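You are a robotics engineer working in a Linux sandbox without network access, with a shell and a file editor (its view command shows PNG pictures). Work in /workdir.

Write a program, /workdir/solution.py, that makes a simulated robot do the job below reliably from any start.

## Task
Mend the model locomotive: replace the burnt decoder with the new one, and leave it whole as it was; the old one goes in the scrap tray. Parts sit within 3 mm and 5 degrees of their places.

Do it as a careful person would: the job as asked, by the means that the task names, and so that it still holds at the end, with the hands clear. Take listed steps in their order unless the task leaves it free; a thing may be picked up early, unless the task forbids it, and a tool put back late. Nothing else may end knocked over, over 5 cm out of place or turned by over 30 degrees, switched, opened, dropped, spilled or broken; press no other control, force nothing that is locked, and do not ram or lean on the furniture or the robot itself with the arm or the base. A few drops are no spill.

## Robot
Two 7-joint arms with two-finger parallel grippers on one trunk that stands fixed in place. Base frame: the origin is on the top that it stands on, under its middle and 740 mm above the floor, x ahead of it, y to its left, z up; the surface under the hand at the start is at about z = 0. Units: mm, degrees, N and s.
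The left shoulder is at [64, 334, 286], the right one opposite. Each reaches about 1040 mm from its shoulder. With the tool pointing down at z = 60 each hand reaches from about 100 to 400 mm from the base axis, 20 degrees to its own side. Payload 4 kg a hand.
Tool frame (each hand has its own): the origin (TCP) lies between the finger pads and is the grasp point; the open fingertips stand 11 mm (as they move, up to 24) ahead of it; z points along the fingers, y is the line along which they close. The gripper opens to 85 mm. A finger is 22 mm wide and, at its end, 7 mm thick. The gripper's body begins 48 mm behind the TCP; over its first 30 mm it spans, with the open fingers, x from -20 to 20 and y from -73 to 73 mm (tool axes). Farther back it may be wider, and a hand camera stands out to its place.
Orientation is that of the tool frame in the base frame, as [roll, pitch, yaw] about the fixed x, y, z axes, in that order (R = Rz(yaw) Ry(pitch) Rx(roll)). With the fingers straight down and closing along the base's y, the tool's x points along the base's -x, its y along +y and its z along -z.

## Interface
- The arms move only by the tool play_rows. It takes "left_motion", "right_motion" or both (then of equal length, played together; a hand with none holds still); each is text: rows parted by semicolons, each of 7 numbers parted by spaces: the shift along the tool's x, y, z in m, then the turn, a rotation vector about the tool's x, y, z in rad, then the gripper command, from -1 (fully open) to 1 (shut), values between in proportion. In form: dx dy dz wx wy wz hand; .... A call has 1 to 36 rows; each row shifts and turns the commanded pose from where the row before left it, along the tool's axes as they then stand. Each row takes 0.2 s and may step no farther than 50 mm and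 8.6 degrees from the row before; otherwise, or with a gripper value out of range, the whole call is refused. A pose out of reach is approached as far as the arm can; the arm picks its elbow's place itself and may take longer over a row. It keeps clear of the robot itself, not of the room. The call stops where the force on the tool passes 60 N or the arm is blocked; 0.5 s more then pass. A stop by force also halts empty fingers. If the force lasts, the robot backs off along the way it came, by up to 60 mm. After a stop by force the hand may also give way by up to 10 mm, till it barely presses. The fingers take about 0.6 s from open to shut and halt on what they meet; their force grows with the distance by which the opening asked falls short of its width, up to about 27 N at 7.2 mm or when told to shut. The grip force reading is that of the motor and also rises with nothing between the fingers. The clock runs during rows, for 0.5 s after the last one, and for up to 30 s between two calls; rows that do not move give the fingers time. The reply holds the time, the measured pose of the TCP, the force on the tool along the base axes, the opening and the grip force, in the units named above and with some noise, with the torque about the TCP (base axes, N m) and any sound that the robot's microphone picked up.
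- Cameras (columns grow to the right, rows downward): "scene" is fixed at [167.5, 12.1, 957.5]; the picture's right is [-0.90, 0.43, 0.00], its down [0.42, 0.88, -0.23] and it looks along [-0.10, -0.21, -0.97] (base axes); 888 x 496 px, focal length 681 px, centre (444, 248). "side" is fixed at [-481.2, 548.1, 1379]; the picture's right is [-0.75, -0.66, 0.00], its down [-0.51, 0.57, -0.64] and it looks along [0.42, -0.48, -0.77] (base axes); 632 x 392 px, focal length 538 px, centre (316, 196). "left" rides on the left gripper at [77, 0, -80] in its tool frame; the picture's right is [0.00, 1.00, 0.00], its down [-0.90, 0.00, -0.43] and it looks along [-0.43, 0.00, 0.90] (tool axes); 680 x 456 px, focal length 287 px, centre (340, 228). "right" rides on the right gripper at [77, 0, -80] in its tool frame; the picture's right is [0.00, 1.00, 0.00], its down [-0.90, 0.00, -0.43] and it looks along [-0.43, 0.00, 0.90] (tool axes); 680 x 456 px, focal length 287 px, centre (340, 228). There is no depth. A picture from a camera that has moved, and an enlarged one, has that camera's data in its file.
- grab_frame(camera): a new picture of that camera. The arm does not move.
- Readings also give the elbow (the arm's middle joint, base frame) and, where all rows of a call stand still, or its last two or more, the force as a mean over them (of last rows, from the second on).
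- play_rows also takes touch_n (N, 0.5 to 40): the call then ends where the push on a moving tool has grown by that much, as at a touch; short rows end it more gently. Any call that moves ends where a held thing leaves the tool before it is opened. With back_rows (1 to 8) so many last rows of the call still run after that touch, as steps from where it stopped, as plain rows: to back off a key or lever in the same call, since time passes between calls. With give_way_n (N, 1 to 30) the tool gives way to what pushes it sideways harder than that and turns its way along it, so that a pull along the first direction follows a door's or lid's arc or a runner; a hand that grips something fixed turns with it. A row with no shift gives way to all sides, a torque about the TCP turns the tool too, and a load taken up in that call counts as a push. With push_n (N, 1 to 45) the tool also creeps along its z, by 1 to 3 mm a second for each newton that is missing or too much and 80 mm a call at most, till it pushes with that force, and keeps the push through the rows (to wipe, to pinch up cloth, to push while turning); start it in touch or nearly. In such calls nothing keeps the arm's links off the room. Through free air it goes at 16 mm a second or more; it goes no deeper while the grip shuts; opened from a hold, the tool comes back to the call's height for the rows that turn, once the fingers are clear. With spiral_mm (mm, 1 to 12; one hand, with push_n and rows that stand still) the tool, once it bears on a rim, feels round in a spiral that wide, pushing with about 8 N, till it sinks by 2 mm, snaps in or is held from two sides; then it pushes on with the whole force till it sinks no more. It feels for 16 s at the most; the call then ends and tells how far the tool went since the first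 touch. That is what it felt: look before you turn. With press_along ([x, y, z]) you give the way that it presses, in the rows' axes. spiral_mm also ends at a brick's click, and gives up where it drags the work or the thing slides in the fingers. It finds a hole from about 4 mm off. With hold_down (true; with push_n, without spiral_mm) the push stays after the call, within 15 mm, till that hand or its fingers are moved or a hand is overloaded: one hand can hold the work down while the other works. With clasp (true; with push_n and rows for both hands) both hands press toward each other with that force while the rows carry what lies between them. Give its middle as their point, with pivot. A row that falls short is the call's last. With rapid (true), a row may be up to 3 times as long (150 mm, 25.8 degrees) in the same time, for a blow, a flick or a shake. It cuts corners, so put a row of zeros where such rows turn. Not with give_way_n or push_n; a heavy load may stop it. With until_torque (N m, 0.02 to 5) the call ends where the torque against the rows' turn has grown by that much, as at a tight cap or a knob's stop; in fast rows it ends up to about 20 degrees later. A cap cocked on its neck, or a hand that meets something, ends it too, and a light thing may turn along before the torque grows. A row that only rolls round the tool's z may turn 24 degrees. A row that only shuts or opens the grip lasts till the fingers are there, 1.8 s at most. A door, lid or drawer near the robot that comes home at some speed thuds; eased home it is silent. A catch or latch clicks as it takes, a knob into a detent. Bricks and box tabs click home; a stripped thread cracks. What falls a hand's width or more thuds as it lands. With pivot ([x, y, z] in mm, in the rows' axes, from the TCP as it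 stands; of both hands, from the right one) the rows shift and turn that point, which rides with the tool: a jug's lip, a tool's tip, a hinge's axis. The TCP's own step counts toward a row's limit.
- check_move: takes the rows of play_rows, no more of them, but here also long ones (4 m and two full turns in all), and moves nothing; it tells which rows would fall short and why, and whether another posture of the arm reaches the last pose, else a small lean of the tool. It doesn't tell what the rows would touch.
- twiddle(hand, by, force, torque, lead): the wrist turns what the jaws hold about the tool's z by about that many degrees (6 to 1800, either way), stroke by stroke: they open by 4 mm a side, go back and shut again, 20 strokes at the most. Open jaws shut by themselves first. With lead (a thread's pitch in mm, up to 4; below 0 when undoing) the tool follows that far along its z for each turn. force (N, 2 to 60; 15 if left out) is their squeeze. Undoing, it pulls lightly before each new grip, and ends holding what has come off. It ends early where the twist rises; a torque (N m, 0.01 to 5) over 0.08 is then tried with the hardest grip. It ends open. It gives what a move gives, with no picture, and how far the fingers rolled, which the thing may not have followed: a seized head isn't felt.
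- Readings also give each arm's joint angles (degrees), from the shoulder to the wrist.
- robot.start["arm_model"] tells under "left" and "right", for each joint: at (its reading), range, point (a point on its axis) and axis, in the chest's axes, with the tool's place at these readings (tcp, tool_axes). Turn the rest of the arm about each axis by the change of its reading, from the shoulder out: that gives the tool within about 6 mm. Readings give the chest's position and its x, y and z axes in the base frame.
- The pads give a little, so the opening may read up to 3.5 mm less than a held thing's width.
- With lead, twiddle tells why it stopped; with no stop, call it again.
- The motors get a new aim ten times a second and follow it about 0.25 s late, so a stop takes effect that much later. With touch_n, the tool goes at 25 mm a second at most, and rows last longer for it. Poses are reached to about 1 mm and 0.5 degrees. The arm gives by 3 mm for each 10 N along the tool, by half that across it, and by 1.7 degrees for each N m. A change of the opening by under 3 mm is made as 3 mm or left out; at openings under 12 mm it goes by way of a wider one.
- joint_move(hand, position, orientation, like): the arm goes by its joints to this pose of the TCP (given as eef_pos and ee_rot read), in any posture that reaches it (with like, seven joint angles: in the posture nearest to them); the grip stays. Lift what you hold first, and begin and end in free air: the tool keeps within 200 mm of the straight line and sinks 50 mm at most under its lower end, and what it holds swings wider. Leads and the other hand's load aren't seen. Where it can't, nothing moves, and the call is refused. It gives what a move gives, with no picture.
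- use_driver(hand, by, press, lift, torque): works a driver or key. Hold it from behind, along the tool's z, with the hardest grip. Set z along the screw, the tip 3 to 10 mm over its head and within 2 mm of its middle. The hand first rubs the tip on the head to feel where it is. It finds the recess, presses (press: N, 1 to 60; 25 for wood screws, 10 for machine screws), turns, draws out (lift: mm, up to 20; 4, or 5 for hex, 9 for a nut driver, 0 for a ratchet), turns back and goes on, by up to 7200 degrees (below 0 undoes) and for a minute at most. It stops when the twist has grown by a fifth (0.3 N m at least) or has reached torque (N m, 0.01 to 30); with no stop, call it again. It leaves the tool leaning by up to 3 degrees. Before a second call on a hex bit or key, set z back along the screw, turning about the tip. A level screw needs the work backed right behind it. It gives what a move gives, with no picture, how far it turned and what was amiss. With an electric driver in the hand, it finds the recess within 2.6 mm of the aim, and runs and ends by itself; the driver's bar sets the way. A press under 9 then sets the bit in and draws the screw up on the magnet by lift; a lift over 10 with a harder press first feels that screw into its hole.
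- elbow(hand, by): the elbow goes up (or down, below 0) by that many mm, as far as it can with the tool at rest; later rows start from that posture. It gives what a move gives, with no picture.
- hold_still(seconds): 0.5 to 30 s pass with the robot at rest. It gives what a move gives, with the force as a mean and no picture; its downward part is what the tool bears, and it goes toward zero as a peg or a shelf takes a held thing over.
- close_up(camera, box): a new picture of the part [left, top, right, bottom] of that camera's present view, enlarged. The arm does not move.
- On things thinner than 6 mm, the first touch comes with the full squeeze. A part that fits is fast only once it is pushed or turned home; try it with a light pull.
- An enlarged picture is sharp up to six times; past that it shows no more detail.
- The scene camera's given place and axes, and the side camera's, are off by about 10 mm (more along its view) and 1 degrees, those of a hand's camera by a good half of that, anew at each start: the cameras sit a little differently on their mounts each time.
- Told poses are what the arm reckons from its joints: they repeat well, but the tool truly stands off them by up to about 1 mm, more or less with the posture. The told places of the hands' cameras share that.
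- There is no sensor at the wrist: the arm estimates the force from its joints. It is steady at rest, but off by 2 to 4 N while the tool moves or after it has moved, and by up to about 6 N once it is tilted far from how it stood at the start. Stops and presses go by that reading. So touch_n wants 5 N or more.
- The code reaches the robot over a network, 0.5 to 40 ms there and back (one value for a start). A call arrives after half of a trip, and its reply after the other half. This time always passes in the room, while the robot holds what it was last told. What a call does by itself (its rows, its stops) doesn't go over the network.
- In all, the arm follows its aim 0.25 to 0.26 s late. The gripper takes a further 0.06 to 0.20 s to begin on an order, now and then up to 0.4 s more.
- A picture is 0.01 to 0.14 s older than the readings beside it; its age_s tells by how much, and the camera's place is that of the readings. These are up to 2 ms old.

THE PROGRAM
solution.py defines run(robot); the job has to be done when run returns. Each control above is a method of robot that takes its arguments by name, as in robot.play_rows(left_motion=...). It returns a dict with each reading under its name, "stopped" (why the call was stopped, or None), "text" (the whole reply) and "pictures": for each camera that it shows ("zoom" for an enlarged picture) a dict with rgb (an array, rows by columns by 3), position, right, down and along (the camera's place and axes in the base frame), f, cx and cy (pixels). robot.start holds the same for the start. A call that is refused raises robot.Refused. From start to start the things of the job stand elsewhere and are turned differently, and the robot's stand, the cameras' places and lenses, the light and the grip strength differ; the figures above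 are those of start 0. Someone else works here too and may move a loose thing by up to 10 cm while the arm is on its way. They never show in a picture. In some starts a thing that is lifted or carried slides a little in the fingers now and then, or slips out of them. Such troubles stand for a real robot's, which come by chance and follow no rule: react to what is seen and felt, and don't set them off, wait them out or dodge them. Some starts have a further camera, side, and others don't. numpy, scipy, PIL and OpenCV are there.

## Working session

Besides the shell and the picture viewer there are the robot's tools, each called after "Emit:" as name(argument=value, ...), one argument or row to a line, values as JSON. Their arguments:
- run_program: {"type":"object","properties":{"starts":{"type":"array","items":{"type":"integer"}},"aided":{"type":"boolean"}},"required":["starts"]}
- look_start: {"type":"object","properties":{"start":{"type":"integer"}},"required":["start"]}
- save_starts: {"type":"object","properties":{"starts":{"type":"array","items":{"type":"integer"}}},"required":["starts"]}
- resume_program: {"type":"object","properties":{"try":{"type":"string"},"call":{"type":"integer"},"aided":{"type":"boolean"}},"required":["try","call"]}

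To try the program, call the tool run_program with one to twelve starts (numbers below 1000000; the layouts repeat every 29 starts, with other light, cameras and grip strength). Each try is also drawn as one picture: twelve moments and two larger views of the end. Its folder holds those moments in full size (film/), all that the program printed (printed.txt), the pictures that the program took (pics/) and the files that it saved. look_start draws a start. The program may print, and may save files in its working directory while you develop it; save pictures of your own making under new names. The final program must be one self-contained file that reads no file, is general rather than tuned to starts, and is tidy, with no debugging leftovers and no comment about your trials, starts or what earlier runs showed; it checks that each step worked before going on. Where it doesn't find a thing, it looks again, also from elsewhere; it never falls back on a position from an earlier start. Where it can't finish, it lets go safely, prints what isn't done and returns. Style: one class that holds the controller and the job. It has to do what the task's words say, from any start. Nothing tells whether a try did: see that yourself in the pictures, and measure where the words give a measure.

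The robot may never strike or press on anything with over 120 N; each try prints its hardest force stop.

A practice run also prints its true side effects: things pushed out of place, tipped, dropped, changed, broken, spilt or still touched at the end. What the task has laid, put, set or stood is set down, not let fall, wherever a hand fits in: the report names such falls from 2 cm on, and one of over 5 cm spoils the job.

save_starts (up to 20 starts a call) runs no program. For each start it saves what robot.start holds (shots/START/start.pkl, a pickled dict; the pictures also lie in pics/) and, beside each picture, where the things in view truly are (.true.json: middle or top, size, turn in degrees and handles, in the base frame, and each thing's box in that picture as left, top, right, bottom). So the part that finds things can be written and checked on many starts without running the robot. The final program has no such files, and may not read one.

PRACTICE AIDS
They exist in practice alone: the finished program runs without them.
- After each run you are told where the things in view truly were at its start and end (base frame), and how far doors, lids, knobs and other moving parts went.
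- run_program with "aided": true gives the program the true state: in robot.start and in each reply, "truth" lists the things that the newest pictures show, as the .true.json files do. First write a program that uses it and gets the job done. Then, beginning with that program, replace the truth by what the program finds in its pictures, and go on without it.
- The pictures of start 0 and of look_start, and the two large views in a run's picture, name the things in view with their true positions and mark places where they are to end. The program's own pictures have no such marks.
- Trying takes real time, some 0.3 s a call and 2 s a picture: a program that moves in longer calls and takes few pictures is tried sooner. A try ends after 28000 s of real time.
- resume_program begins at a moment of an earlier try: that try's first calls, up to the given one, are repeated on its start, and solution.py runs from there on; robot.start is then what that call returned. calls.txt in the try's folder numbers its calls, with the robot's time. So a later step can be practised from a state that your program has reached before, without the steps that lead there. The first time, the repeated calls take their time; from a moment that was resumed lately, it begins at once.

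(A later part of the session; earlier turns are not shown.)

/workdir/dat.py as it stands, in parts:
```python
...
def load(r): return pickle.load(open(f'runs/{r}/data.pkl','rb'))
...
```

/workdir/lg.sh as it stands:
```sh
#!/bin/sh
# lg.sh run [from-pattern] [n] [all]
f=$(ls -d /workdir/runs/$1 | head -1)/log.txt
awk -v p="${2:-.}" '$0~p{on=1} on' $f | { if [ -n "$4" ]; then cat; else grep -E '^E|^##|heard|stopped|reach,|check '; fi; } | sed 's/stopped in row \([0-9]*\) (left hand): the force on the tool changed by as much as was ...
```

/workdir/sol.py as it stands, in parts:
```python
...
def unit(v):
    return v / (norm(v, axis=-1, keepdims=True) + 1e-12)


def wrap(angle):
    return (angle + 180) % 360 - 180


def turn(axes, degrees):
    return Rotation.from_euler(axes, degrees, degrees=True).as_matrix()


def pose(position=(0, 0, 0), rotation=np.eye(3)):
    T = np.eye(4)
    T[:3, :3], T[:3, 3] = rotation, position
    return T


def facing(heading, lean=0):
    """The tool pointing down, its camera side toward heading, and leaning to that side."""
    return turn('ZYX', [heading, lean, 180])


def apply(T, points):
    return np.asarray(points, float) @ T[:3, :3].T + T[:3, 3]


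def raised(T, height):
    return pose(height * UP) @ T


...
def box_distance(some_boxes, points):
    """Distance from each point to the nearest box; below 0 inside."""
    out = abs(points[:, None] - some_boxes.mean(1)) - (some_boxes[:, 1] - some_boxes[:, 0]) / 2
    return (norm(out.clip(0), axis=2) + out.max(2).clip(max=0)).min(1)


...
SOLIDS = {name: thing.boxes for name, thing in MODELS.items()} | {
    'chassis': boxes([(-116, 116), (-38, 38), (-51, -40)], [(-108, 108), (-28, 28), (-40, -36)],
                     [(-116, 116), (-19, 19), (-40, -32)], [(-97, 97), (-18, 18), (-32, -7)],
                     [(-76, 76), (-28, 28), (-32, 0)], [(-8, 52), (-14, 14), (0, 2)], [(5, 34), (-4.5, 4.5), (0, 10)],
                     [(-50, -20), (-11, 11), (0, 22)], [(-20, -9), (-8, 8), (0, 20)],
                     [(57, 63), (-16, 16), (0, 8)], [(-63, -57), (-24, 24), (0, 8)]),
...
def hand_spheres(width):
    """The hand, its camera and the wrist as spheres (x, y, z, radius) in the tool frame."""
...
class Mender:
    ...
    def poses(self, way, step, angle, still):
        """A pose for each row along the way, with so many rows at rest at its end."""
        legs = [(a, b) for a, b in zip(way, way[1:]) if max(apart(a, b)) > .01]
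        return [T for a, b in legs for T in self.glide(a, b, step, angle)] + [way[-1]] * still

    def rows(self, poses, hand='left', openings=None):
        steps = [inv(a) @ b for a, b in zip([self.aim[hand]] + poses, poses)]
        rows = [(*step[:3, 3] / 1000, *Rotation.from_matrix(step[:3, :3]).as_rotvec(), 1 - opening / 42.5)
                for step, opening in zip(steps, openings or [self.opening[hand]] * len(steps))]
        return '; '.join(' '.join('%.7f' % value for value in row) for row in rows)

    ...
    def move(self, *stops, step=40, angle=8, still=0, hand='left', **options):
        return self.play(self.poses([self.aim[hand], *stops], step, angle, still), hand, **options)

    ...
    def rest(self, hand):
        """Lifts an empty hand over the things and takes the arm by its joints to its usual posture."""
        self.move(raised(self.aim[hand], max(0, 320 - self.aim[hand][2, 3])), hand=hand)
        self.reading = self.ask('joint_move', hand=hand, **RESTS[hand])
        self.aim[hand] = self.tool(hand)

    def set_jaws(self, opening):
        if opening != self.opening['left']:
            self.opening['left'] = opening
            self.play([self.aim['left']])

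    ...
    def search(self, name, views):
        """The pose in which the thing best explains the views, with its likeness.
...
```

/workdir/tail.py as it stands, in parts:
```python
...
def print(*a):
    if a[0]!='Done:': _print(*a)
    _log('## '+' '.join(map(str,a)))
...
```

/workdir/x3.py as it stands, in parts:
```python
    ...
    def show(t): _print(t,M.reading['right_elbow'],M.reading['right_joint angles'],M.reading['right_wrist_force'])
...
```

View /workdir/runs/055_start239/film.png

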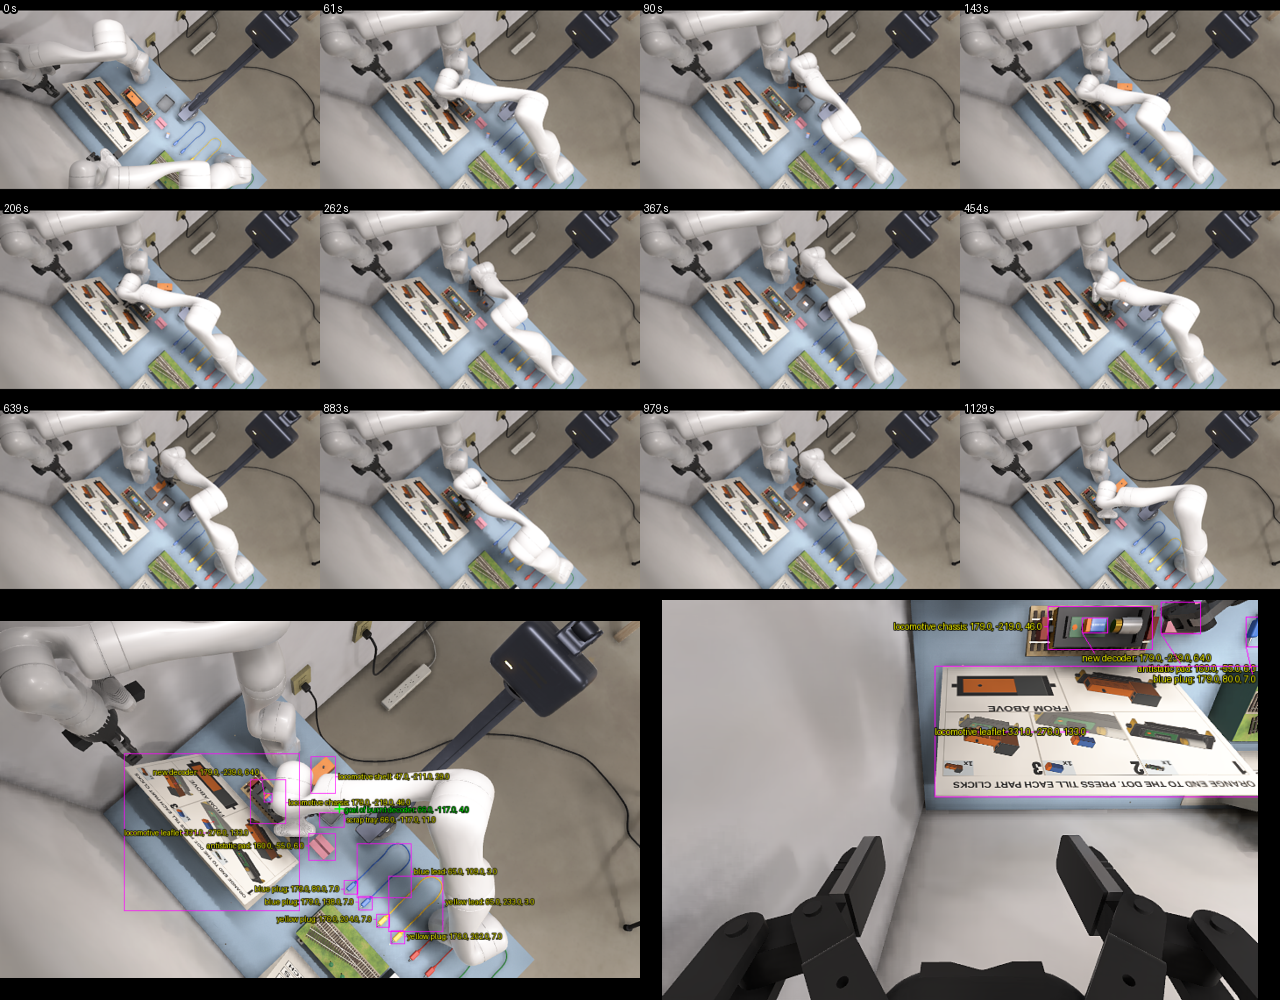

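```bash
cd /workdir && grep -A22 "^E35" runs/055_start239/log.txt | cut -c1-230; echo; ./lg.sh '055_start237' 'Done: finding' 62 | cut -c1-165
```

```text
E35 grip shell [180.9 -152.8 97.3 -1.0 -30.3 -90.1] v[37] in hand [3.4 -0.4 39.9 -0.4 29.9 0.3] truth [180.0, -139.0, 115.0] y-90.0 t37
## Setback: the shell has slid in the fingers
174   t277 h1 [180.9 -149.1 137.1] [179.5 -0.4 -90.1] F[-0.4 0.6 0.0] w38.1  
177   t289 p33 [31.7 -211.1 102.3] [-179.2 29.9 -179.0] F[0.0 0.7 -0.1] w38.1  
178   t295 p24 [31.1 -213.2 41.1] [-179.3 30.4 -179.2] F[0.1 2.1 7.8] w38.1 T10 
179   t296 p1 [31.0 -213.2 41.0] [-179.3 30.5 -179.2] F[1.1 0.3 -1.1] w45.1  
## Setback: the arm fell short of its aim
180   t297 p1 [31.0 -213.3 41.0] [-179.3 30.5 -179.2] F[1.0 0.3 -1.0] w54.3  
181   check left hand would fall short: row 1, 2, 3, 4, 5, 6, 7, 8 (row 1: the arm would meet the other arm; short by 69.0 mm and 0.0 degrees; another posture of the arm reaches the 
182   check left hand would fall short: row 1, 2, 3, 4, 5, 6, 7, 8 (row 1: the arm would meet the other arm; short by 69.0 mm and 0.0 degrees; another posture of the arm reaches the 
185   t300 p8 [127.2 -179.5 147.1] [-179.7 -0.7 -179.9] F[-0.8 0.4 -0.2] w54.3  
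## Setback: the arm fell short of its aim
186   t301 h1 [127.1 -179.4 146.9] [-179.8 -0.6 -179.9] F[-0.8 0.3 -0.2] w54.3  
187   t302 p5 [127.1 -179.5 320.4] [-179.6 -0.7 -179.9] F[0.5 0.1 -1.2] w54.3  
188   t306 j1 [169.6 -149.6 379.6] [179.9 -0.1 -90.0] F[-1.2 -0.4 -1.5] w54.3  
191   t311 p19 [74.5 -200.1 152.0] [179.8 -0.4 44.8] F[-0.8 -0.2 -1.0] w54.3  
195   t319 p36 [125.0 -180.4 201.1] [179.8 0.0 -179.8] F[-1.2 0.6 -1.8] w54.3  
196   t319 p1 [125.3 -180.2 201.3] [179.8 -0.1 -179.7] F[-1.2 0.6 -1.8] w54.3  
E36 search shell [49.7 -212.4 0.4 -0.0 0.3 -179.3] v[38, 39] like 0.66 cpu 11 truth [49.0, -212.0, 29.0] y-179.0 t0
198   check left hand would fall short: row 3, 7, 8, 9 (row 3: the arm would meet the other arm; short by 6.0 mm and 0.0 degrees; another posture of the arm reaches the last pose)
199   check left hand would fall short: row 5, 9, 10, 11 (row 5: the arm would meet the other arm; short by 6.0 mm and 0.0 degrees; another posture of the arm reaches the last pose)
## pick shell w38 tool [-3 -213 34 180 10 -179]
202   t336 p1 [125.3 -180.2 201.3] [179.8 -0.1 179.8] F[-1.1 0.6 -1.4] w50.4  

## Done: finding the things
E10 search shell [179.9 -221.3 51.3 0.1 0.1 -89.9] v[9, 10] like 0.92 cpu 2 tr[180, -220, 79] y-90.0 t0
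## pick shell w38 tool [180 -224 78 -180 0 -90]
E11 track shell [179.8 -221.3 51.3 0.1 -0.1 -89.9] v[11] share 0.92 tr[180, -220, 79] y-90.0 t0
E12 track shell [180.2 -221.4 51.0 0.1 0.0 -90.1] v[12] share 0.93 tr[180, -220, 79] y-90.0 t0
 61   t106 p6 [180.4 -224.6 92] [-179.8 0.3 -89.8] F[0.1 0.1 1.1] w38.1  heard: pop
E13 grip shell [180.1 -221.9 118.9 -0.0 0.2 -89.7] v[13] in hand [-2.7 0.3 28.7 -0.2 0.1 -0.1] tr[180, -220, 147] y-90.0 t0
E14 grip shell [135.3 27.6 34.6 0.5 -0.3 -0.3] v[14] in hand [-3.7 1.0 28.0 -0.2 0.0 0] tr[134, 28, 62] y0.0 t1
 71   t123 p5 [139.6 28.3 28.8] [-179.8 0.3 -0.2] F[0.2 0.5 2.2] w38.1 T6 TOUCH row 4
E15 grip shell [135.8 27.4 0.8 0.0 0.2 -0.3] v[15] in hand [-3.7 1.0 28.0 -0.2 0.1 0.1] tr[135, 28, 29] y0.0 t0
## Done: taking the shell off
E16 search burnt [179.9 -241.2 64.3 -0.5 -0.5 -89.4] v[16, 17] like 0.69 cpu 15 tr[180, -240, 64] y-90.0 t0
E17 board chassis [180.0 -221.2 51.2 0.0 -0.3 -89.8] v[16, 17] share 0.84 tr[180, -220, 46] y-90.0 t0
## pick burnt w18 tool [180 -241 87 -180 -0 -90]
E18 track burnt [180.2 -241.4 64.9 0.1 -0.0 -90.3] v[18] share 0.80 tr[180, -240, 64] y-90.0 t0
E19 track burnt [180.2 -241.4 64.5 -0.0 -0.1 -89.9] v[19] share 0.74 tr[180, -240, 64] y-90.0 t0
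100   t166 p13 [180.5 -236.0 95.7] [179.7 -8.7 -89.6] F[0.2 -0.4 2.3] w18.0  heard: pop
E20 grip burnt [180.6 -240.0 104.0 -0.7 -10.2 -90.5] v[20] in hand [0.2 -0.3 21.6 -0.5 1.5 0.9] tr[181, -238, 103] y-90.0 t9
E21 grip burnt [64.1 -156.6 48.4 -0.2 0.1 -119.6] v[21] in hand [0.1 -0.3 21.5 -0.5 1.5 0.9] tr[65, -155, 48] y-119.0 t1
E22 traycheck tray [63.5 -156.6 0.0 0.0 0.0 59.8] v[22] share 0.74 tr[63, -155, 11] y-120.0 t0
E23 search burnt [64.4 -156.8 14.6 0.0 -0.4 -118] v[23, 24] like 0.87 cpu 6 tr[65, -156, 14] y-119.0 t0
## Done: putting the burnt in the scrap tray
E24 search new [227.2 -10.3 10.5 0.7 0.1 63.8] v[25, 26] like 0.90 cpu 4 tr[228, -9, 10] y64.0 t0
## pick new w30 tool [227 -10 32 -180 -1 154]
E25 track new [227.2 -10.3 10.5 0.7 0.1 63.8] v[27] share 0.00 tr[315, 21, 8] y65.0 t41
## Setback: the new is not where it was
E26 search new [227.2 -10.3 10.5 0.7 0.1 63.8] v[28, 29] like 0.00 cpu 0 tr[315, 21, 8] y65.0 t41
E27 search new [313.9 19.6 6.6 -40.3 2.6 64.7] v[30, 31, 32] like 0.68 cpu 20 tr[315, 21, 8] y65.0 t41
E28 search new [314.4 20.0 7.9 -41.8 -0.0 64.2] v[33, 34] like 0.84 cpu 4 tr[315, 21, 8] y65.0 t41
168   t283 p13 [310.6 17.2 45.3] [-179.9 0.1 -0.3] F[0.8 -1.3 2.7] w0.0 T5 TOUCH row 12
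## Setback: there was no room to take the new
E29 search new [312.5 20.1 8.5 -41.1 0.0 71.4] v[35, 36] like 0.86 cpu 5 tr[313, 21, 8] y72.0 t41
E30 search new [312.5 20.2 7.9 -41.0 0.4 71.4] v[37, 38] like 0.86 cpu 4 tr[313, 21, 8] y72.0 t41
196   t329 p13 [309.0 16.1 45.4] [-179.9 0.3 -0.4] F[0.5 0.6 2.4] w0.0 T5 TOUCH row 10
## Setback: there was no room to take the new
E31 search new [316.4 12.0 14.2 73.2 -78.0 -30.9] v[39, 40] like 0.62 cpu 15 tr[314, 7, 14] y47.0 t58
## pick new w18 tool [308 -0 31 166 36 -146]
E32 track new [315.2 9.0 14.4 72.8 -78.1 -30.2] v[41] share 0.17 tr[314, 7, 14] y47.0 t58
## Setback: the new is not where it was
E33 search new [315.2 9.4 14.2 18.7 -72.8 25.2] v[42, 43] like 0.71 cpu 13 tr[314, 7, 14] y47.0 t58
## pick new w18 tool [304 -3 29 -173 -43 38]
E34 track new [315.2 9.2 13.4 15.0 -73.3 32] v[44] share 0.61 tr[314, 7, 14] y47.0 t58
E35 track new [315.3 9.5 13.2 13.0 -73.2 33.5] v[45] share 0.58 tr[314, 7, 14] y47.0 t58
E36 grip new [313.3 6.5 44.8 6.6 -57.8 40.5] v[46] in hand [0.0 0.4 18.5 -0.4 14.2 -0.4] tr[314, 7, 45] y40.0 t59
E37 board chassis [180.0 -221.4 51.1 0.0 0.3 -89.8] v[47] share 0.99 tr[180, -220, 46] y-90.0 t0
E38 grip new [179.8 -225.1 124.4 -0.1 -0.7 -89.5] v[48] in hand [1.6 0.4 18.2 -0.3 14.6 -0.5] tr[180, -224, 124] y-90.0 t1
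E39 grip new [179.5 -240.3 92.2 -0.0 0.4 -89.9] v[49] in hand [1.6 0.4 18.2 -0.3 14.7 -0.5] tr[180, -240, 92] y-90.0 t0
260   t441 p11 [180.3 -244.8 88] [-179.8 15.1 -90.3] F[-0.9 1.3 3.3] w18.0 T6 TOUCH row 10
261   t450 p3 [180.3 -244.5 81.9] [-179.9 15.0 -90.2] F[0.5 1.1 3.4] w18.0  the left tool went since the first touch: [0.1, 0.3, -6.1] | heard: snap | stopped in row
E40 search new [179.9 -242.1 63.7 -1.7 -0.1 -89.4] v[50, 51] like 0.84 cpu 5 tr[180, -241, 64] y-90.0 t0
E41 board chassis [180.0 -222.1 50.9 -0.1 0.0 -90] v[50, 51] share 0.79 tr[180, -221, 46] y-90.0 t0
## Done: plugging the new in
E42 search shell [135.3 28.6 0.1 0.6 0.0 -0.3] v[52, 53] like 0.91 cpu 5 tr[135, 29, 29] y0.0 t0
## pick shell w38 tool [138 28 26 -179 0 -0]
E43 track shell [135.3 28.1 0.6 0.1 0.1 -0.2] v[54] share 0.90 tr[135, 29, 29] y0.0 t0
E44 track shell [135.2 28.4 2.5 -0.3 0.9 -0.3] v[55] share 0.91 tr[135, 29, 29] y0.0 t0
E45 grip shell [135.3 27.6 32.1 0.1 1.6 -0.4] v[56] in hand [-2.5 0.5 26.9 0.5 -0.6 0.1] tr[135, 28, 58] y0.0 t0
E46 board chassis [180.4 -221.8 50.3 0.1 0.1 -90.2] v[57] share 1.00 tr[180, -221, 46] y-90.0 t0
E47 grip shell [178.8 -152.1 111.3 0.1 -0.4 -89.5] v[58] in hand [-1.3 -0.1 26.8 0.7 -0.4 -0.2] tr[179, -150, 137] y-90.0 t2
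E48 grip shell [179.7 -222.6 81.1 -0.0 0.2 -90] v[59] in hand [-1.2 -0.1 26.8 0.7 -0.5 -0.2] tr[180, -221, 107] y-90.0 t1
309   t514 p13 [180.5 -222.6 82.4] [179.3 -0.2 -90.2] F[0.5 1.5 4] w38.1 T6 TOUCH row 12
310   t517 p16 [180.5 -222.9 80.1] [179.8 -0.1 -90.5] F[0.6 9.5 26] w38.1 T30 heard: snap
```

```bash
cd /workdir && awk '/Done: finding/{exit} {print}' runs/055_start237/log.txt | cut -c1-200 | head -45; grep -A12 "^E28" runs/055_start237/log.txt | cut -c1-140; ./lg.sh '055_start232' 'Done: finding' 60 | grep -B3 -A8 Setback | cut -c1-165
```

```text
  1   t2 p1 [451.9 -84.9 278.6] [-180.0 0.0 180.0] F[0.0 0.0 -0.1] w85.3  
  2   t3 j1 [451.9 -84.8 278.9] [-179.9 0.0 180.0] F[0.1 0.2 0.1] w85.3  
## Done: parking the right arm
  3   t4 p1 [452.0 -87.1 284.6] [-179.1 0.4 179.9] F[0.0 -3.3 8.5] w55.1  
## Setback: the arm fell short of its aim
  4   t5 h1 [452.0 -87.0 284.6] [-179.1 0.4 179.9] F[0.0 -3.2 8.5] w55.1  
  6   t8 p10 [200.8 -149.4 395.6] [179.5 -0.3 180.0] F[2.4 -1.4 2.8] w54.4  
  9   t11 p14 [170.4 -148.8 374.5] [179.4 0.8 -89.9] F[-0.2 1.6 1.4] w54.4  
 12   t14 p14 [170.1 -99.7 375.7] [-179.3 0.5 0.1] F[1.2 0.0 2.0] w54.4  
E0 flat leaflet [292.0 -288.0 0.0 0.0 26.8 -3.0] v[0, 1, 2] True truth [391.0, -282.0, 133.0] y-94.0 t0
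E1 search shell [180.8 -224.6 54.4 1.4 -1.3 -90.2] v[0, 1, 2] like 0.81 cpu 4 truth [180.0, -220.0, 79.0] y-90.0 t0
 16   t24 p9 [179.8 -268.5 178.7] [-179.4 0.8 -10.9] F[1.2 0.9 2.0] w54.4  
## Setback: the arm fell short of its aim
 17   t25 h1 [179.8 -268.4 178.9] [-179.4 0.7 -10.8] F[1.1 0.9 1.9] w54.4  
 18   t27 p4 [179.0 -267.8 320.3] [-179.4 0.6 -10.8] F[-0.5 1.5 2.4] w54.4  
 19   t31 j1 [170.1 -149.8 380.7] [179.9 -0.2 -90.1] F[-0.6 -0.9 2.7] w54.4  
 21   t35 p14 [200.3 -150.8 399.2] [180.0 0.1 180.0] F[-0.3 0.7 1.4] w54.4  
 24   t38 p14 [169.8 -150.2 378.8] [180.0 0.4 -90.1] F[1.0 2.0 0.8] w54.4  
 27   t42 p14 [169.4 -100.9 379.2] [-180.0 -0.1 0.2] F[-1.6 -0.5 0.3] w54.4  
E2 flat leaflet [294.0 -280.0 0.0 0.0 26.8 -3.0] v[3, 4, 5] True truth [391.0, -282.0, 133.0] y-94.0 t0
E3 search shell [180.4 -225.5 53.3 1.3 -1.7 -90.4] v[3, 4, 5] like 0.81 cpu 5 truth [180.0, -220.0, 79.0] y-90.0 t0
 31   t53 p9 [180.7 -270.4 184.3] [-179.9 0.2 -10.5] F[1.0 -0.2 1.3] w54.4  
 35   t58 p23 [181.1 -180.0 185.0] [179.7 0.2 -170.4] F[-1.0 0.9 1.4] w54.4  
 39   t61 p13 [180.7 -225.7 149.4] [-180.0 0.1 -90.3] F[1.4 -0.1 2.5] w54.4  
E4 cal shell [179.5 -221.2 51.0 -0.0 0.1 -90.0] v[3, 4, 5, 6, 7, 8] share 0.87 mount [-4.01 -0.91 -0.91 -0.26 -0.11 -0.14] truth [180.0, -220.0, 79.0] y-90.0 t0
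E5 cal shell [179.6 -221.2 51.0 -0.0 0.1 -89.9] v[3, 4, 5, 6, 7, 8] share 0.87 mount [-4.06 -0.92 -0.95 -0.25 -0.10 -0.15] truth [180.0, -220.0, 79.0] y-90.0 t0
E6 flat leaflet [294.0 -284.0 0.0 0.0 26.8 -3.0] v[3, 4, 5] True truth [391.0, -282.0, 133.0] y-94.0 t0
E7 flat pad [160.0 -58.0 0.0 0.0 0.0 92.0] v[3, 4, 5] True truth [160.0, -55.0, 6.0] y-90.0 t0
E8 flat tray [64.0 -156.4 0.0 0.0 0.0 60.1] v[3, 4, 5] True truth [63.0, -155.0, 11.0] y-120.0 t0
E9 search new decoder [226.8 -11.2 10.0 -0.2 3.5 65.3] v[3, 4, 5] like 0.64 cpu 16 truth [228.0, -9.0, 10.0] y64.0 t0
E28 search new decoder [314.4 20.0 7.9 -41.8 -0.0 64.2] v[33, 34] like 0.84 cpu 4 truth [315.0, 21.0, 8.0] y65.0 t41
165   t276 p1 [315.8 20.5 110.9] [179.8 0.3 -89.9] F[0.5 -1.3 2.8] w0.0  
167   t280 p15 [311.0 17.6 57.3] [-179.9 0.1 -0.3] F[-0.9 -1.2 2.3] w0.0  
168   t283 p13 [310.6 17.2 45.3] [-179.9 0.1 -0.3] F[0.8 -1.3 2.7] w0.0 T5 stopped in row 12 (left hand): the force on the tool changed by a
169   t285 p8 [309.4 -8.0 44.7] [-179.9 -0.1 -0.1] F[0.5 -1.9 5.1] w0.0  
170   t286 p6 [308.6 -6.2 83.3] [-179.8 0.0 -0.1] F[0.8 1.5 1.0] w0.0  
## Setback: there was no room to take the new decoder
171   t288 h1 [308.6 -6.1 82.9] [-179.7 0.0 -0.1] F[0.9 1.6 1.0] w0.0  
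172   t289 p5 [308.4 -6.7 128.4] [-179.8 0.0 -0.1] F[0.7 1.3 0.9] w0.0  
173   t291 p5 [308.0 -6.2 320.6] [-179.9 -0.1 -0.1] F[0.9 -1.2 1.2] w0.0  
174   t295 j1 [169.5 -149.9 379.8] [-179.7 0.1 -89.7] F[1.1 2.2 1.8] w0.0  
175   t296 p1 [169.5 -149.9 379.7] [-179.7 0.1 -90.2] F[0.9 1.2 1.7] w54.4  
178   t298 p11 [314.0 -3.2 110.9] [179.9 0.1 -90.0] F[-0.4 -2.3 1.7] w54.4  
E33 track shell [144.7 27.1 0.0 -0.0 0.1 -0] v[35] share 0.94 tr[145, 27, 29] y0.0 t0
E34 grip shell [144.6 26.9 30.1 -0.0 0.1 -0] v[36] in hand [-3.1 0.0 26.5 -0.0 -0.2 -0.4] tr[145, 27, 59] y0.0 t0
177   t258 p23 [149.7 15.5 151] [179.7 -0.3 -5.9] F[0.0 0.0 -1.1] w0.0  heard: thud | stopped in row 6 (left hand): the held thing left the tool
## Setback: stopped in row 6 (left hand): the held thing left the tool
E35 search shell [146.1 26.6 -0.9 -0.2 -0.1 1.1] v[37, 38, 39] like 0.83 cpu 13 tr[147, 28, 29] y1.0 t0
E36 search shell [146.9 27.5 0.3 0.6 -0.0 0.8] v[40, 41] like 0.91 cpu 5 tr[147, 28, 29] y1.0 t0
## pick shell w38 tool [150 27 27 -179 -0 1]
E37 track shell [147.1 27.2 0.5 0.1 -0.0 1] v[42] share 0.88 tr[147, 28, 29] y1.0 t0
E38 track shell [146.9 27.4 -0.1 -0.1 0.0 0.8] v[43] share 0.92 tr[147, 28, 29] y1.0 t0
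E39 grip shell [146.7 27.6 30.1 -0.1 0.0 0.8] v[44] in hand [-3.3 0.0 26.3 -0.1 0.2 0.1] tr[147, 28, 59] y1.0 t0
E40 board chassis [179.2 -221.5 50.1 -0.0 0.1 -90.2] v[45] share 1.00 tr[180, -221, 46] y-90.0 t0
E41 grip shell [178.4 -150.7 110.1 0.1 -0.9 -89.9] v[46] in hand [-2.2 0.4 26.9 0.4 0.6 0.1] tr[179, -149, 136] y-90.0 t3
```

```bash
cd /workdir && cat xp.sh res.sh; python - <<'E'
import pickle,glob,numpy as np,re
L=[];R=[]
for f in glob.glob('shots/*/start.pkl'):
    s=pickle.load(open(f,'rb')); L.append(s['left_eef_pos']); R.append(s['right_eef_pos'])
print(len(L),np.min(L,0),np.max(L,0),np.min(R,0),np.max(R,0))
Z=[]
for f in glob.glob('runs/0[45]*/log.txt'):
    m=re.match(r'\s*1\s+t\d+ p\d+ \[(.*?)\]',open(f).readline())
    if m: Z.append([float(x) for x in m[1].split()])
Z=np.array(Z); print(len(Z),Z.min(0),Z.max(0),np.sort(Z[:,2])[:12])
m=s['arm_model']['left']; print({k:np.round(v,1).tolist() for k,v in m.items()})
E
sed -n '176,182p' runs/055_start239/calls.txt | cut -c1-150
```

```text
#!/bin/sh
# xp.sh opening < body : a small experiment for resume_program
cd /workdir; cat sol.py > solution.py; { cat <<EOT

def run(robot):
    import pickle
    now=robot.start
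    M=Mender(Bag(start=pickle.load(open('/workdir/shots/0/start.pkl','rb')),Refused=robot.Refused)); M.robot=robot
    M.reading=now; M.aim={h:M.tool(h) for h in M.aim}; M.opening['left']=$1; M.last_taken='shell'
    def show(tag=''):
        o=M.reading; print(tag,'t%.1f'%o['time_s'],o['left_eef_pos'],o['left_ee_rot'],'F',o['left_wrist_force'],'w',o['left_gripper_width'],re.findall('heard.*',o['text']))
    def go(tag,*a,**k):
        try: M.move(*a,**k)
        except RuntimeError as e: tag+=' ERR '+str(e)[:40]
        show(tag)
    def jaws(w): M.set_jaws(w); show('jaws %d'%w)
    def hold(s): M.reading=robot.hold_still(seconds=s); show('hold')
    A=M.aim['left']
EOT
sed 's/^/    /'; } >> solution.py; python -c "import solution" && echo built
#!/bin/sh
# res.sh folder event start opening first_step(2=shell off,3=scrap,4=plug,5=refit) [extra python]
cd /workdir; cat sol.py tail.py > solution.py; cat >> solution.py <<EOT

def run(robot):
    P,M=_resumed(robot,'$1',$2,$3,$4); k=$5; t0=_tm.time()
    M.park_right_arm=M.survey=lambda:None
    if k>2: M.remove_shell=lambda:None; M.latched['shell']=False
    if k>3: M.scrap_burnt_decoder=lambda:None; M.latched['burnt decoder']=False
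    if k>4:
        inst=M.install; M.install=lambda n: n=='shell' and inst(n); M.latched['new decoder']=True
    e=_pk.load(open('/workdir/runs/$1/dev.pkl','rb'))['events'][$2]
    if e['what']=='search': M.places[e['name']]=e['T']
    if M.held: M.last_taken=M.held.name; M.held.first_grip=M.held.grip; M.held.loose=False
    $6
    try: M.run()
    except Exception: print(_tb.format_exc()[-500:])
    _print('calls',P.n,'checks',P.checks,'pics',len(M.all),'sim',round(P.t),'real',round(_tm.time()-t0)); _dump(M)
EOT
python -c "import solution" && echo built
29 [451.5 -86.5 320.4] [459.8  -3.4 382.5] [ 254.6 -473.3  284.1] [ 436.2 -348.2  381.3]
56 [369.2 -88.1 278.6] [460.4  -0.6 383.3] [278.6 293.1 297.3 321.1 326.5 337.1 337.4 347.2 357.1 358.7 362.2 362.6]
176 281.5 s check_move
177 289.3 s play_rows
178 294.6 s play_rows
179 295.9 s play_rows
180 296.8 s play_rows
181 297.2 s check_move
182 297.6 s check_moveTraceback (most recent call last):
  File "<stdin>", line 11, in <module>
    return _wrapfunc(a, 'round', decimals=decimals, out=out)
    return _wrapit(obj, method, *args, **kwds)
    result = getattr(arr, method)(*args, **kwds)
numpy._core._exceptions._UFuncOutputCastingError: Cannot cast ufunc 'multiply' output from dtype('float64') to dtype('bool') with casting rule 'same_kind'
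```

```bash
cd /workdir && ./xp.sh 45 <<'E'
S=pickle.load(open('/workdir/shots/7/start.pkl','rb'))
def links(side,q):
    m=S['arm_model'][side]; C=np.array(now['chest position']) if 'chest position' in now else 0
    P=[np.array(p,float) for p in m['point']]+[np.array(m['tcp'],float)]; Ax=[np.array(a,float) for a in m['axis']]
    for i in range(7):
        R=Rotation.from_rotvec(unit(Ax[i])*wrap(q[i]-m['at'][i]),degrees=True).as_matrix()
        for j in range(i+1,8): P[j]=P[i]+R@(P[j]-P[i])
        for j in range(i+1,7): Ax[j]=R@Ax[j]
    return np.round(np.array(P)+C)
for s in ('left','right'): print(s,now[s+'_joint angles'],links(s,now[s+'_joint angles']).tolist())
def chk(tag,goal,step=5,angle=2):
    t=robot.check_move(left_motion=M.rows(M.poses([M.aim['left'],goal],step,angle,0)))['text'].split('\n')[0]
    print(tag,t[:150].replace('left hand would fall short: ',''))
for n,d in (('+x',[20,0,0]),('-x',[-20,0,0]),('+y',[0,20,0]),('-y',[0,-20,0]),('up',[0,0,45]),('down',[0,0,-10])): chk(n,pose(d)@A)
chk('back',A@pose([0,0,-45]))
chk('unlean',pose(A[:3,3]+[0,0,45],facing(180)))
chk('up+y',pose([0,4,45])@A)
chk('up+y',pose([0,10,45])@A)
chk('up long',pose([0,0,45])@A,300)
chk('up long',pose([0,0,100])@A,300)
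E
```

```text
built
```

Emit:
resume_program(
  try="055_start239",
  call=179,
  aided=true,
)

```text
start 239: the program ran to its end; ended at 296 s after 12 calls; force stops 0; side effects: none; picture: runs/056_start239/film.png
truly, at the start (base frame, mm): new decoder middle [179.0, 19.0, 10.0], turned -151.0 degrees; locomotive shell middle [180.0, -220.0, 79.0], turned -90.0 degrees; scrap top [66.0, -117.0, 4.0], turned -175.0 degrees; locomotive leaflet middle [331.0, -276.0, 133.0], turned -90.0 degrees
truly, at the end (base frame, mm): new decoder middle [179.0, -239.0, 64.0], turned -90.0 degrees; locomotive shell middle [49.0, -212.0, 29.0], turned -179.0 degrees; burnt decoder middle [67.0, -116.0, 14.0], turned -86.0 degrees; scrap top [66.0, -117.0, 4.0], turned -175.0 degrees; scrap tray middle [66.0, -117.0, 11.0], turned -175.0 degrees; locomotive chassis middle [179.0, -219.0, 46.0], turned -90.0 degrees; antistatic pad middle [160.0, -55.0, 6.0], turned -90.0 degrees; locomotive leaflet middle [331.0, -276.0, 133.0], turned -90.0 degrees; blue lead middle [65.0, 109.0, 3.0]; blue plug middle [179.0, 80.0, 7.0], turned -90.0 degrees; blue plug middle [179.0, 138.0, 7.0], turned -90.0 degrees; yellow plug middle [176.0, 204.0, 7.0], turned -90.0 degrees; yellow lead middle [65.0, 233.0, 3.0]
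left [100.6, 56.7, -15.5, 78.1, 45.8, 67.1, 42.4] [[60.0, 330.0, 157.0], [65.0, 329.0, 286.0], [39.0, 155.0, 401.0], [1.0, -16.0, 518.0], [-85.0, -145.0, 379.0], [-126.0, -212.0, 307.0], [-41.0, -212.0, 163.0], [31.0, -213.0, 41.0]]
right [38.2, -5.9, 55.6, 81.6, 5.0, 101.7, -161.8] [[60.0, -330.0, 157.0], [63.0, -334.0, 286.0], [50.0, -353.0, 495.0], [35.0, -360.0, 705.0], [231.0, -418.0, 748.0], [329.0, -450.0, 769.0], [329.0, -450.0, 602.0], [329.0, -450.0, 460.0]]
+x every row is in reach
-x every row is in reach
+y every row is in reach
-y every row is in reach
up every row is in reach
down every row is in reach
back every row is in reach
unlean every row is in reach
up+y every row is in reach
up+y every row is in reach
up long every row is in reach
up long every row is in reach
```

```bash
cd /workdir && ./xp.sh 45 <<'E'
def first(poses,op=None):
    t=robot.check_move(left_motion=M.rows(poses,'left',op and [op]*len(poses)))['text'].split('\n')[0]
    m=re.search(r'\(row (\d+): ([^;]*)',t)
    return (int(m[1]),m[2]) if m else (None,'')
P=[raised(A,3*k) for k in range(1,30)]
print('opening in rows 45/54/85',first(P,45),first(P,54),first(P,85))
M.move(raised(A,60),step=5); show('up')
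M.rest('left')
def groups(T,w):
    s=hand_spheres(w); d=box_distance(SOLIDS['robot'][6:9],apply(T,s[:,:3]))-s[:,3]
    return [round(x.min()) for x in (d[:-12],d[-12:-8],d[-8:-3],d[-3:])]
for w in (25,54):
  M.set_jaws(w); out=[]
  for z,bearing,(heading,lean) in product((35,85),(100,45),((135,0),(180,0),(180,25),(225,0),(270,0),(270,20),(0,0),(135,20))):
    if w==25 and z==85: continue
    d=turn('z',bearing)[:,0]; C=np.array([62,-332,z])
    T=[pose(C+d*r,facing(heading,lean)) for r in np.arange(230,70,-5.)]
    pre=M.poses([M.aim['left'],T[0]],300,70,0)
    T=T[:36-len(pre)]
    r,why=first(pre+T)
    if r is None: out.append('z%d b%d h%d l%d none %s'%(z,bearing,heading,lean,groups(T[-1],w)))
    elif r>len(pre): out.append('z%d b%d h%d l%d r%d %s %s'%(z,bearing,heading,lean,230-5*(r-len(pre)-1),groups(T[r-len(pre)-1],w),why[-5:]))
  print('w',w,' | '.join(out))
E
```

```text
built
```

Emit:
resume_program(
  try="055_start239",
  call=179,
  aided=true,
)

```text
start 239: the program crashed; ended at 301 s after 5 calls; force stops 0; side effects: none; picture: runs/057_start239/film.png
truly, at the start (base frame, mm): new decoder middle [179.0, 19.0, 10.0], turned -151.0 degrees; locomotive shell middle [180.0, -220.0, 79.0], turned -90.0 degrees; scrap top [66.0, -117.0, 4.0], turned -175.0 degrees; locomotive leaflet middle [331.0, -276.0, 133.0], turned -90.0 degrees
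truly, at the end (base frame, mm): new decoder middle [179.0, -239.0, 64.0], turned -90.0 degrees; locomotive shell middle [49.0, -212.0, 29.0], turned -179.0 degrees; burnt decoder middle [67.0, -116.0, 14.0], turned -86.0 degrees; scrap top [66.0, -117.0, 4.0], turned -175.0 degrees; locomotive chassis middle [179.0, -219.0, 46.0], turned -90.0 degrees; scrap tray middle [66.0, -117.0, 11.0], turned -175.0 degrees; antistatic pad middle [160.0, -55.0, 6.0], turned -90.0 degrees; locomotive leaflet middle [331.0, -276.0, 133.0], turned -90.0 degrees; blue plug middle [179.0, 80.0, 7.0], turned -90.0 degrees; blue lead middle [65.0, 109.0, 3.0]
opening in rows 45/54/85 (None, '') (None, '') (None, '')
up t299.1 [32.1, -211.2, 96.7] [-179.3, 29.7, -179.2] F [0.8, 2.5, -1.1] w 45.1 []
Traceback (most recent call last):
  File "solution.py", line 1359, in run
    M.rest('left')
    ~~~~~~^^^^^^^^
  File "solution.py", line 383, in rest
    self.move(raised(self.aim[hand], max(0, 320 - self.aim[hand][2, 3])), hand=hand)
    ~~~~~~~~~^^^^^^^^^^^^^^^^^^^^^^^^^^^^^^^^^^^^^^^^^^^^^^^^^^^^^^^^^^^^^^^^^^^^^^^
  File "solution.py", line 365, in move
    return self.play(self.poses([self.aim[hand], *stops], step, angle, still), hand, **options)
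           ~~~~~~~~~^^^^^^^^^^^^^^^^^^^^^^^^^^^^^^^^^^^^^^^^^^^^^^^^^^^^^^^^^^^^^^^^^^^^^^^^^^^
  File "solution.py", line 361, in play
    raise RuntimeError(stopped or 'the arm fell short of its aim')
RuntimeError: the arm fell short of its aim
```

```bash
cd /workdir && sed -i "s/^    M.rest('left')\$/    M.move(pose([150,-150,200],facing(180))); M.rest('left')/; /opening in rows/d" solution.py && python -c "import solution" && tail -22 solution.py | head -8
```

```text
    def first(poses,op=None):
        t=robot.check_move(left_motion=M.rows(poses,'left',op and [op]*len(poses)))['text'].split('\n')[0]
        m=re.search(r'\(row (\d+): ([^;]*)',t)
        return (int(m[1]),m[2]) if m else (None,'')
    P=[raised(A,3*k) for k in range(1,30)]
    M.move(raised(A,60),step=5); show('up')
    M.move(pose([150,-150,200],facing(180))); M.rest('left')
    def groups(T,w):
```

Emit:
resume_program(
  try="055_start239",
  call=179,
  aided=true,
)

```text
start 239: the program crashed; ended at 301 s after 2 calls; force stops 0; side effects: none; picture: runs/058_start239/film.png
truly, at the start (base frame, mm): new decoder middle [179.0, 19.0, 10.0], turned -151.0 degrees; locomotive shell middle [180.0, -220.0, 79.0], turned -90.0 degrees; scrap top [66.0, -117.0, 4.0], turned -175.0 degrees; locomotive leaflet middle [331.0, -276.0, 133.0], turned -90.0 degrees
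truly, at the end (base frame, mm): new decoder middle [179.0, -239.0, 64.0], turned -90.0 degrees; locomotive shell middle [49.0, -212.0, 29.0], turned -179.0 degrees; burnt decoder middle [67.0, -116.0, 14.0], turned -86.0 degrees; scrap top [66.0, -117.0, 4.0], turned -175.0 degrees; locomotive chassis middle [179.0, -219.0, 46.0], turned -90.0 degrees; scrap tray middle [66.0, -117.0, 11.0], turned -175.0 degrees; antistatic pad middle [160.0, -55.0, 6.0], turned -90.0 degrees; locomotive leaflet middle [331.0, -276.0, 133.0], turned -90.0 degrees; blue plug middle [179.0, 80.0, 7.0], turned -90.0 degrees; blue lead middle [65.0, 109.0, 3.0]; blue plug middle [179.0, 138.0, 7.0], turned -90.0 degrees; yellow lead middle [65.0, 233.0, 3.0]
up t299.0 [32.2, -211.1, 97.0] [-179.2, 29.7, -179.2] F [0.6, 2.1, -1.1] w 45.1 []
Traceback (most recent call last):
  File "solution.py", line 1358, in run
    M.move(pose([150,-150,200],facing(180))); M.rest('left')
    ~~~~~~^^^^^^^^^^^^^^^^^^^^^^^^^^^^^^^^^^
  File "solution.py", line 365, in move
    return self.play(self.poses([self.aim[hand], *stops], step, angle, still), hand, **options)
           ~~~~~~~~~^^^^^^^^^^^^^^^^^^^^^^^^^^^^^^^^^^^^^^^^^^^^^^^^^^^^^^^^^^^^^^^^^^^^^^^^^^^
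  File "solution.py", line 361, in play
    raise RuntimeError(stopped or 'the arm fell short of its aim')
RuntimeError: the arm fell short of its aim
```

```bash
cd /workdir && sed -i "s/^    M.move(pose(\[150,-150,200\],facing(180))); M.rest('left')\$/    go('out',pose([150,-150,200],facing(180)),still=2); print(M.reading['text'][:60]); go('again',pose([150,-150,320],facing(180)),still=2); M.rest('left')/" solution.py && python -c "import solution" && echo ok
```

```text
ok
```

Emit:
resume_program(
  try="055_start239",
  call=179,
  aided=true,
)

```text
start 239: the program ran to its end; ended at 310 s after 55 calls; force stops 0; side effects: none; picture: runs/059_start239/film.png
truly, at the start (base frame, mm): new decoder middle [179.0, 19.0, 10.0], turned -151.0 degrees; locomotive shell middle [180.0, -220.0, 79.0], turned -90.0 degrees; scrap top [66.0, -117.0, 4.0], turned -175.0 degrees; locomotive leaflet middle [331.0, -276.0, 133.0], turned -90.0 degrees
truly, at the end (base frame, mm): new decoder middle [179.0, -239.0, 64.0], turned -90.0 degrees; locomotive shell middle [49.0, -212.0, 29.0], turned -179.0 degrees; burnt decoder middle [67.0, -116.0, 14.0], turned -86.0 degrees; scrap top [66.0, -117.0, 4.0], turned -175.0 degrees; locomotive chassis middle [179.0, -219.0, 46.0], turned -90.0 degrees; locomotive leaflet middle [331.0, -276.0, 133.0], turned -90.0 degrees; antistatic pad middle [160.0, -55.0, 6.0], turned -90.0 degrees; scrap tray middle [66.0, -117.0, 11.0], turned -175.0 degrees; blue plug middle [179.0, 80.0, 7.0], turned -90.0 degrees
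up t299.0 [31.9, -211.7, 97.1] [-179.2, 29.7, -179.1] F [0.9, 2.5, -1.0] w 45.1 []
out t300.9 [152.4, -148.6, 194.7] [-179.7, -0.7, 179.8] F [-1.0, -1.3, -1.6] w 45.1 []
time_s: 300.9
left_eef_pos: [152.4, -148.6, 194.7]
left_ee_r
again ERR the arm fell short of its aim t302.6 [154.1, -148.9, 314.3] [-179.7, -0.7, 179.8] F [0.2, 0.2, -1.1] w 45.1 []
w 25 z35 b100 h135 l0 r100 [11, 0, 0, 37] r arm | z35 b100 h180 l0 r115 [-6, 15, 15, 29]  body | z35 b100 h180 l25 r100 [-6, 13, 48, 64]  body | z35 b100 h225 l0 r120 [11, 20, 20, 0]  body | z35 b100 h270 l0 r145 [74, 45, 45, -12]  body | z35 b100 h270 l20 r200 [105, 36, -14, -4] r arm | z35 b100 h0 l0 r115 [-6, 15, 15, 16]  body | z35 b45 h135 l0 r115 [-2, 18, 18, 23]  body | z35 b45 h180 l0 r125 [25, 28, 28, -1]  body | z35 b45 h180 l25 r140 [15, 1, 1, 1] r arm | z35 b45 h225 l0 r150 [83, 53, 53, -4]  body | z35 b45 h270 l0 r125 [23, 28, 28, 0]  body | z35 b45 h270 l20 r150 [29, 16, 12, 12] r arm | z35 b45 h0 l0 r90 [-1, -7, -7, 28] r arm | z35 b45 h135 l20 r115 [0, 20, 37, 58]  body
w 54 z35 b100 h135 l0 r100 [11, 0, 0, 37] r arm | z35 b100 h180 l0 r120 [-3, 20, 20, 34]  body | z35 b100 h180 l25 r105 [-4, 18, 52, 68]  body | z35 b100 h225 l0 r120 [10, 20, 20, 0]  body | z35 b100 h270 l0 r145 [74, 45, 45, -12]  body | z35 b100 h270 l20 r200 [102, 36, -14, -4] r arm | z35 b100 h0 l0 r120 [-3, 20, 20, 21]  body | z35 b45 h135 l0 r120 [1, 23, 23, 28]  body | z35 b45 h180 l0 r125 [24, 28, 28, -1]  body | z35 b45 h180 l25 r140 [12, 1, 1, 1] r arm | z35 b45 h225 l0 r150 [83, 53, 53, -4]  body | z35 b45 h270 l0 r125 [22, 28, 28, 0]  body | z35 b45 h270 l20 r150 [26, 16, 12, 12] r arm | z35 b45 h0 l0 r90 [-1, -7, -7, 28] r arm | z35 b45 h135 l20 r115 [-3, 20, 37, 58]  body | z85 b100 h135 l0 r105 [15, 5, 5, 42]  body | z85 b100 h180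 l0 r120 [-3, 20, 20, 34]  body | z85 b100 h180 l25 r105 [-4, 18, 52, 68]  body | z85 b100 h225 l0 r130 [19, 30, 30, 9] r arm | z85 b100 h270 l0 r150 [79, 50, 50, -7]  body | z85 b100 h270 l20 r180 [83, 16, -33, -24] r arm | z85 b100 h0 l0 r120 [-3, 20, 20, 21]  body | z85 b45 h135 l0 r120 [1, 23, 23, 28]  body | z85 b45 h180 l0 r125 [24, 28, 28, -1] r arm | z85 b45 h180 l25 r140 [12, 1, 1, 1] r arm | z85 b45 h225 l0 r150 [83, 53, 53, -4]  body | z85 b45 h270 l0 r120 [17, 23, 23, -5] r arm | z85 b45 h270 l20 r145 [21, 11, 9, 9] r arm | z85 b45 h0 l0 r90 [-1, -7, -7, 28]  body | z85 b45 h135 l20 r115 [-3, 20, 37, 58]  body
```

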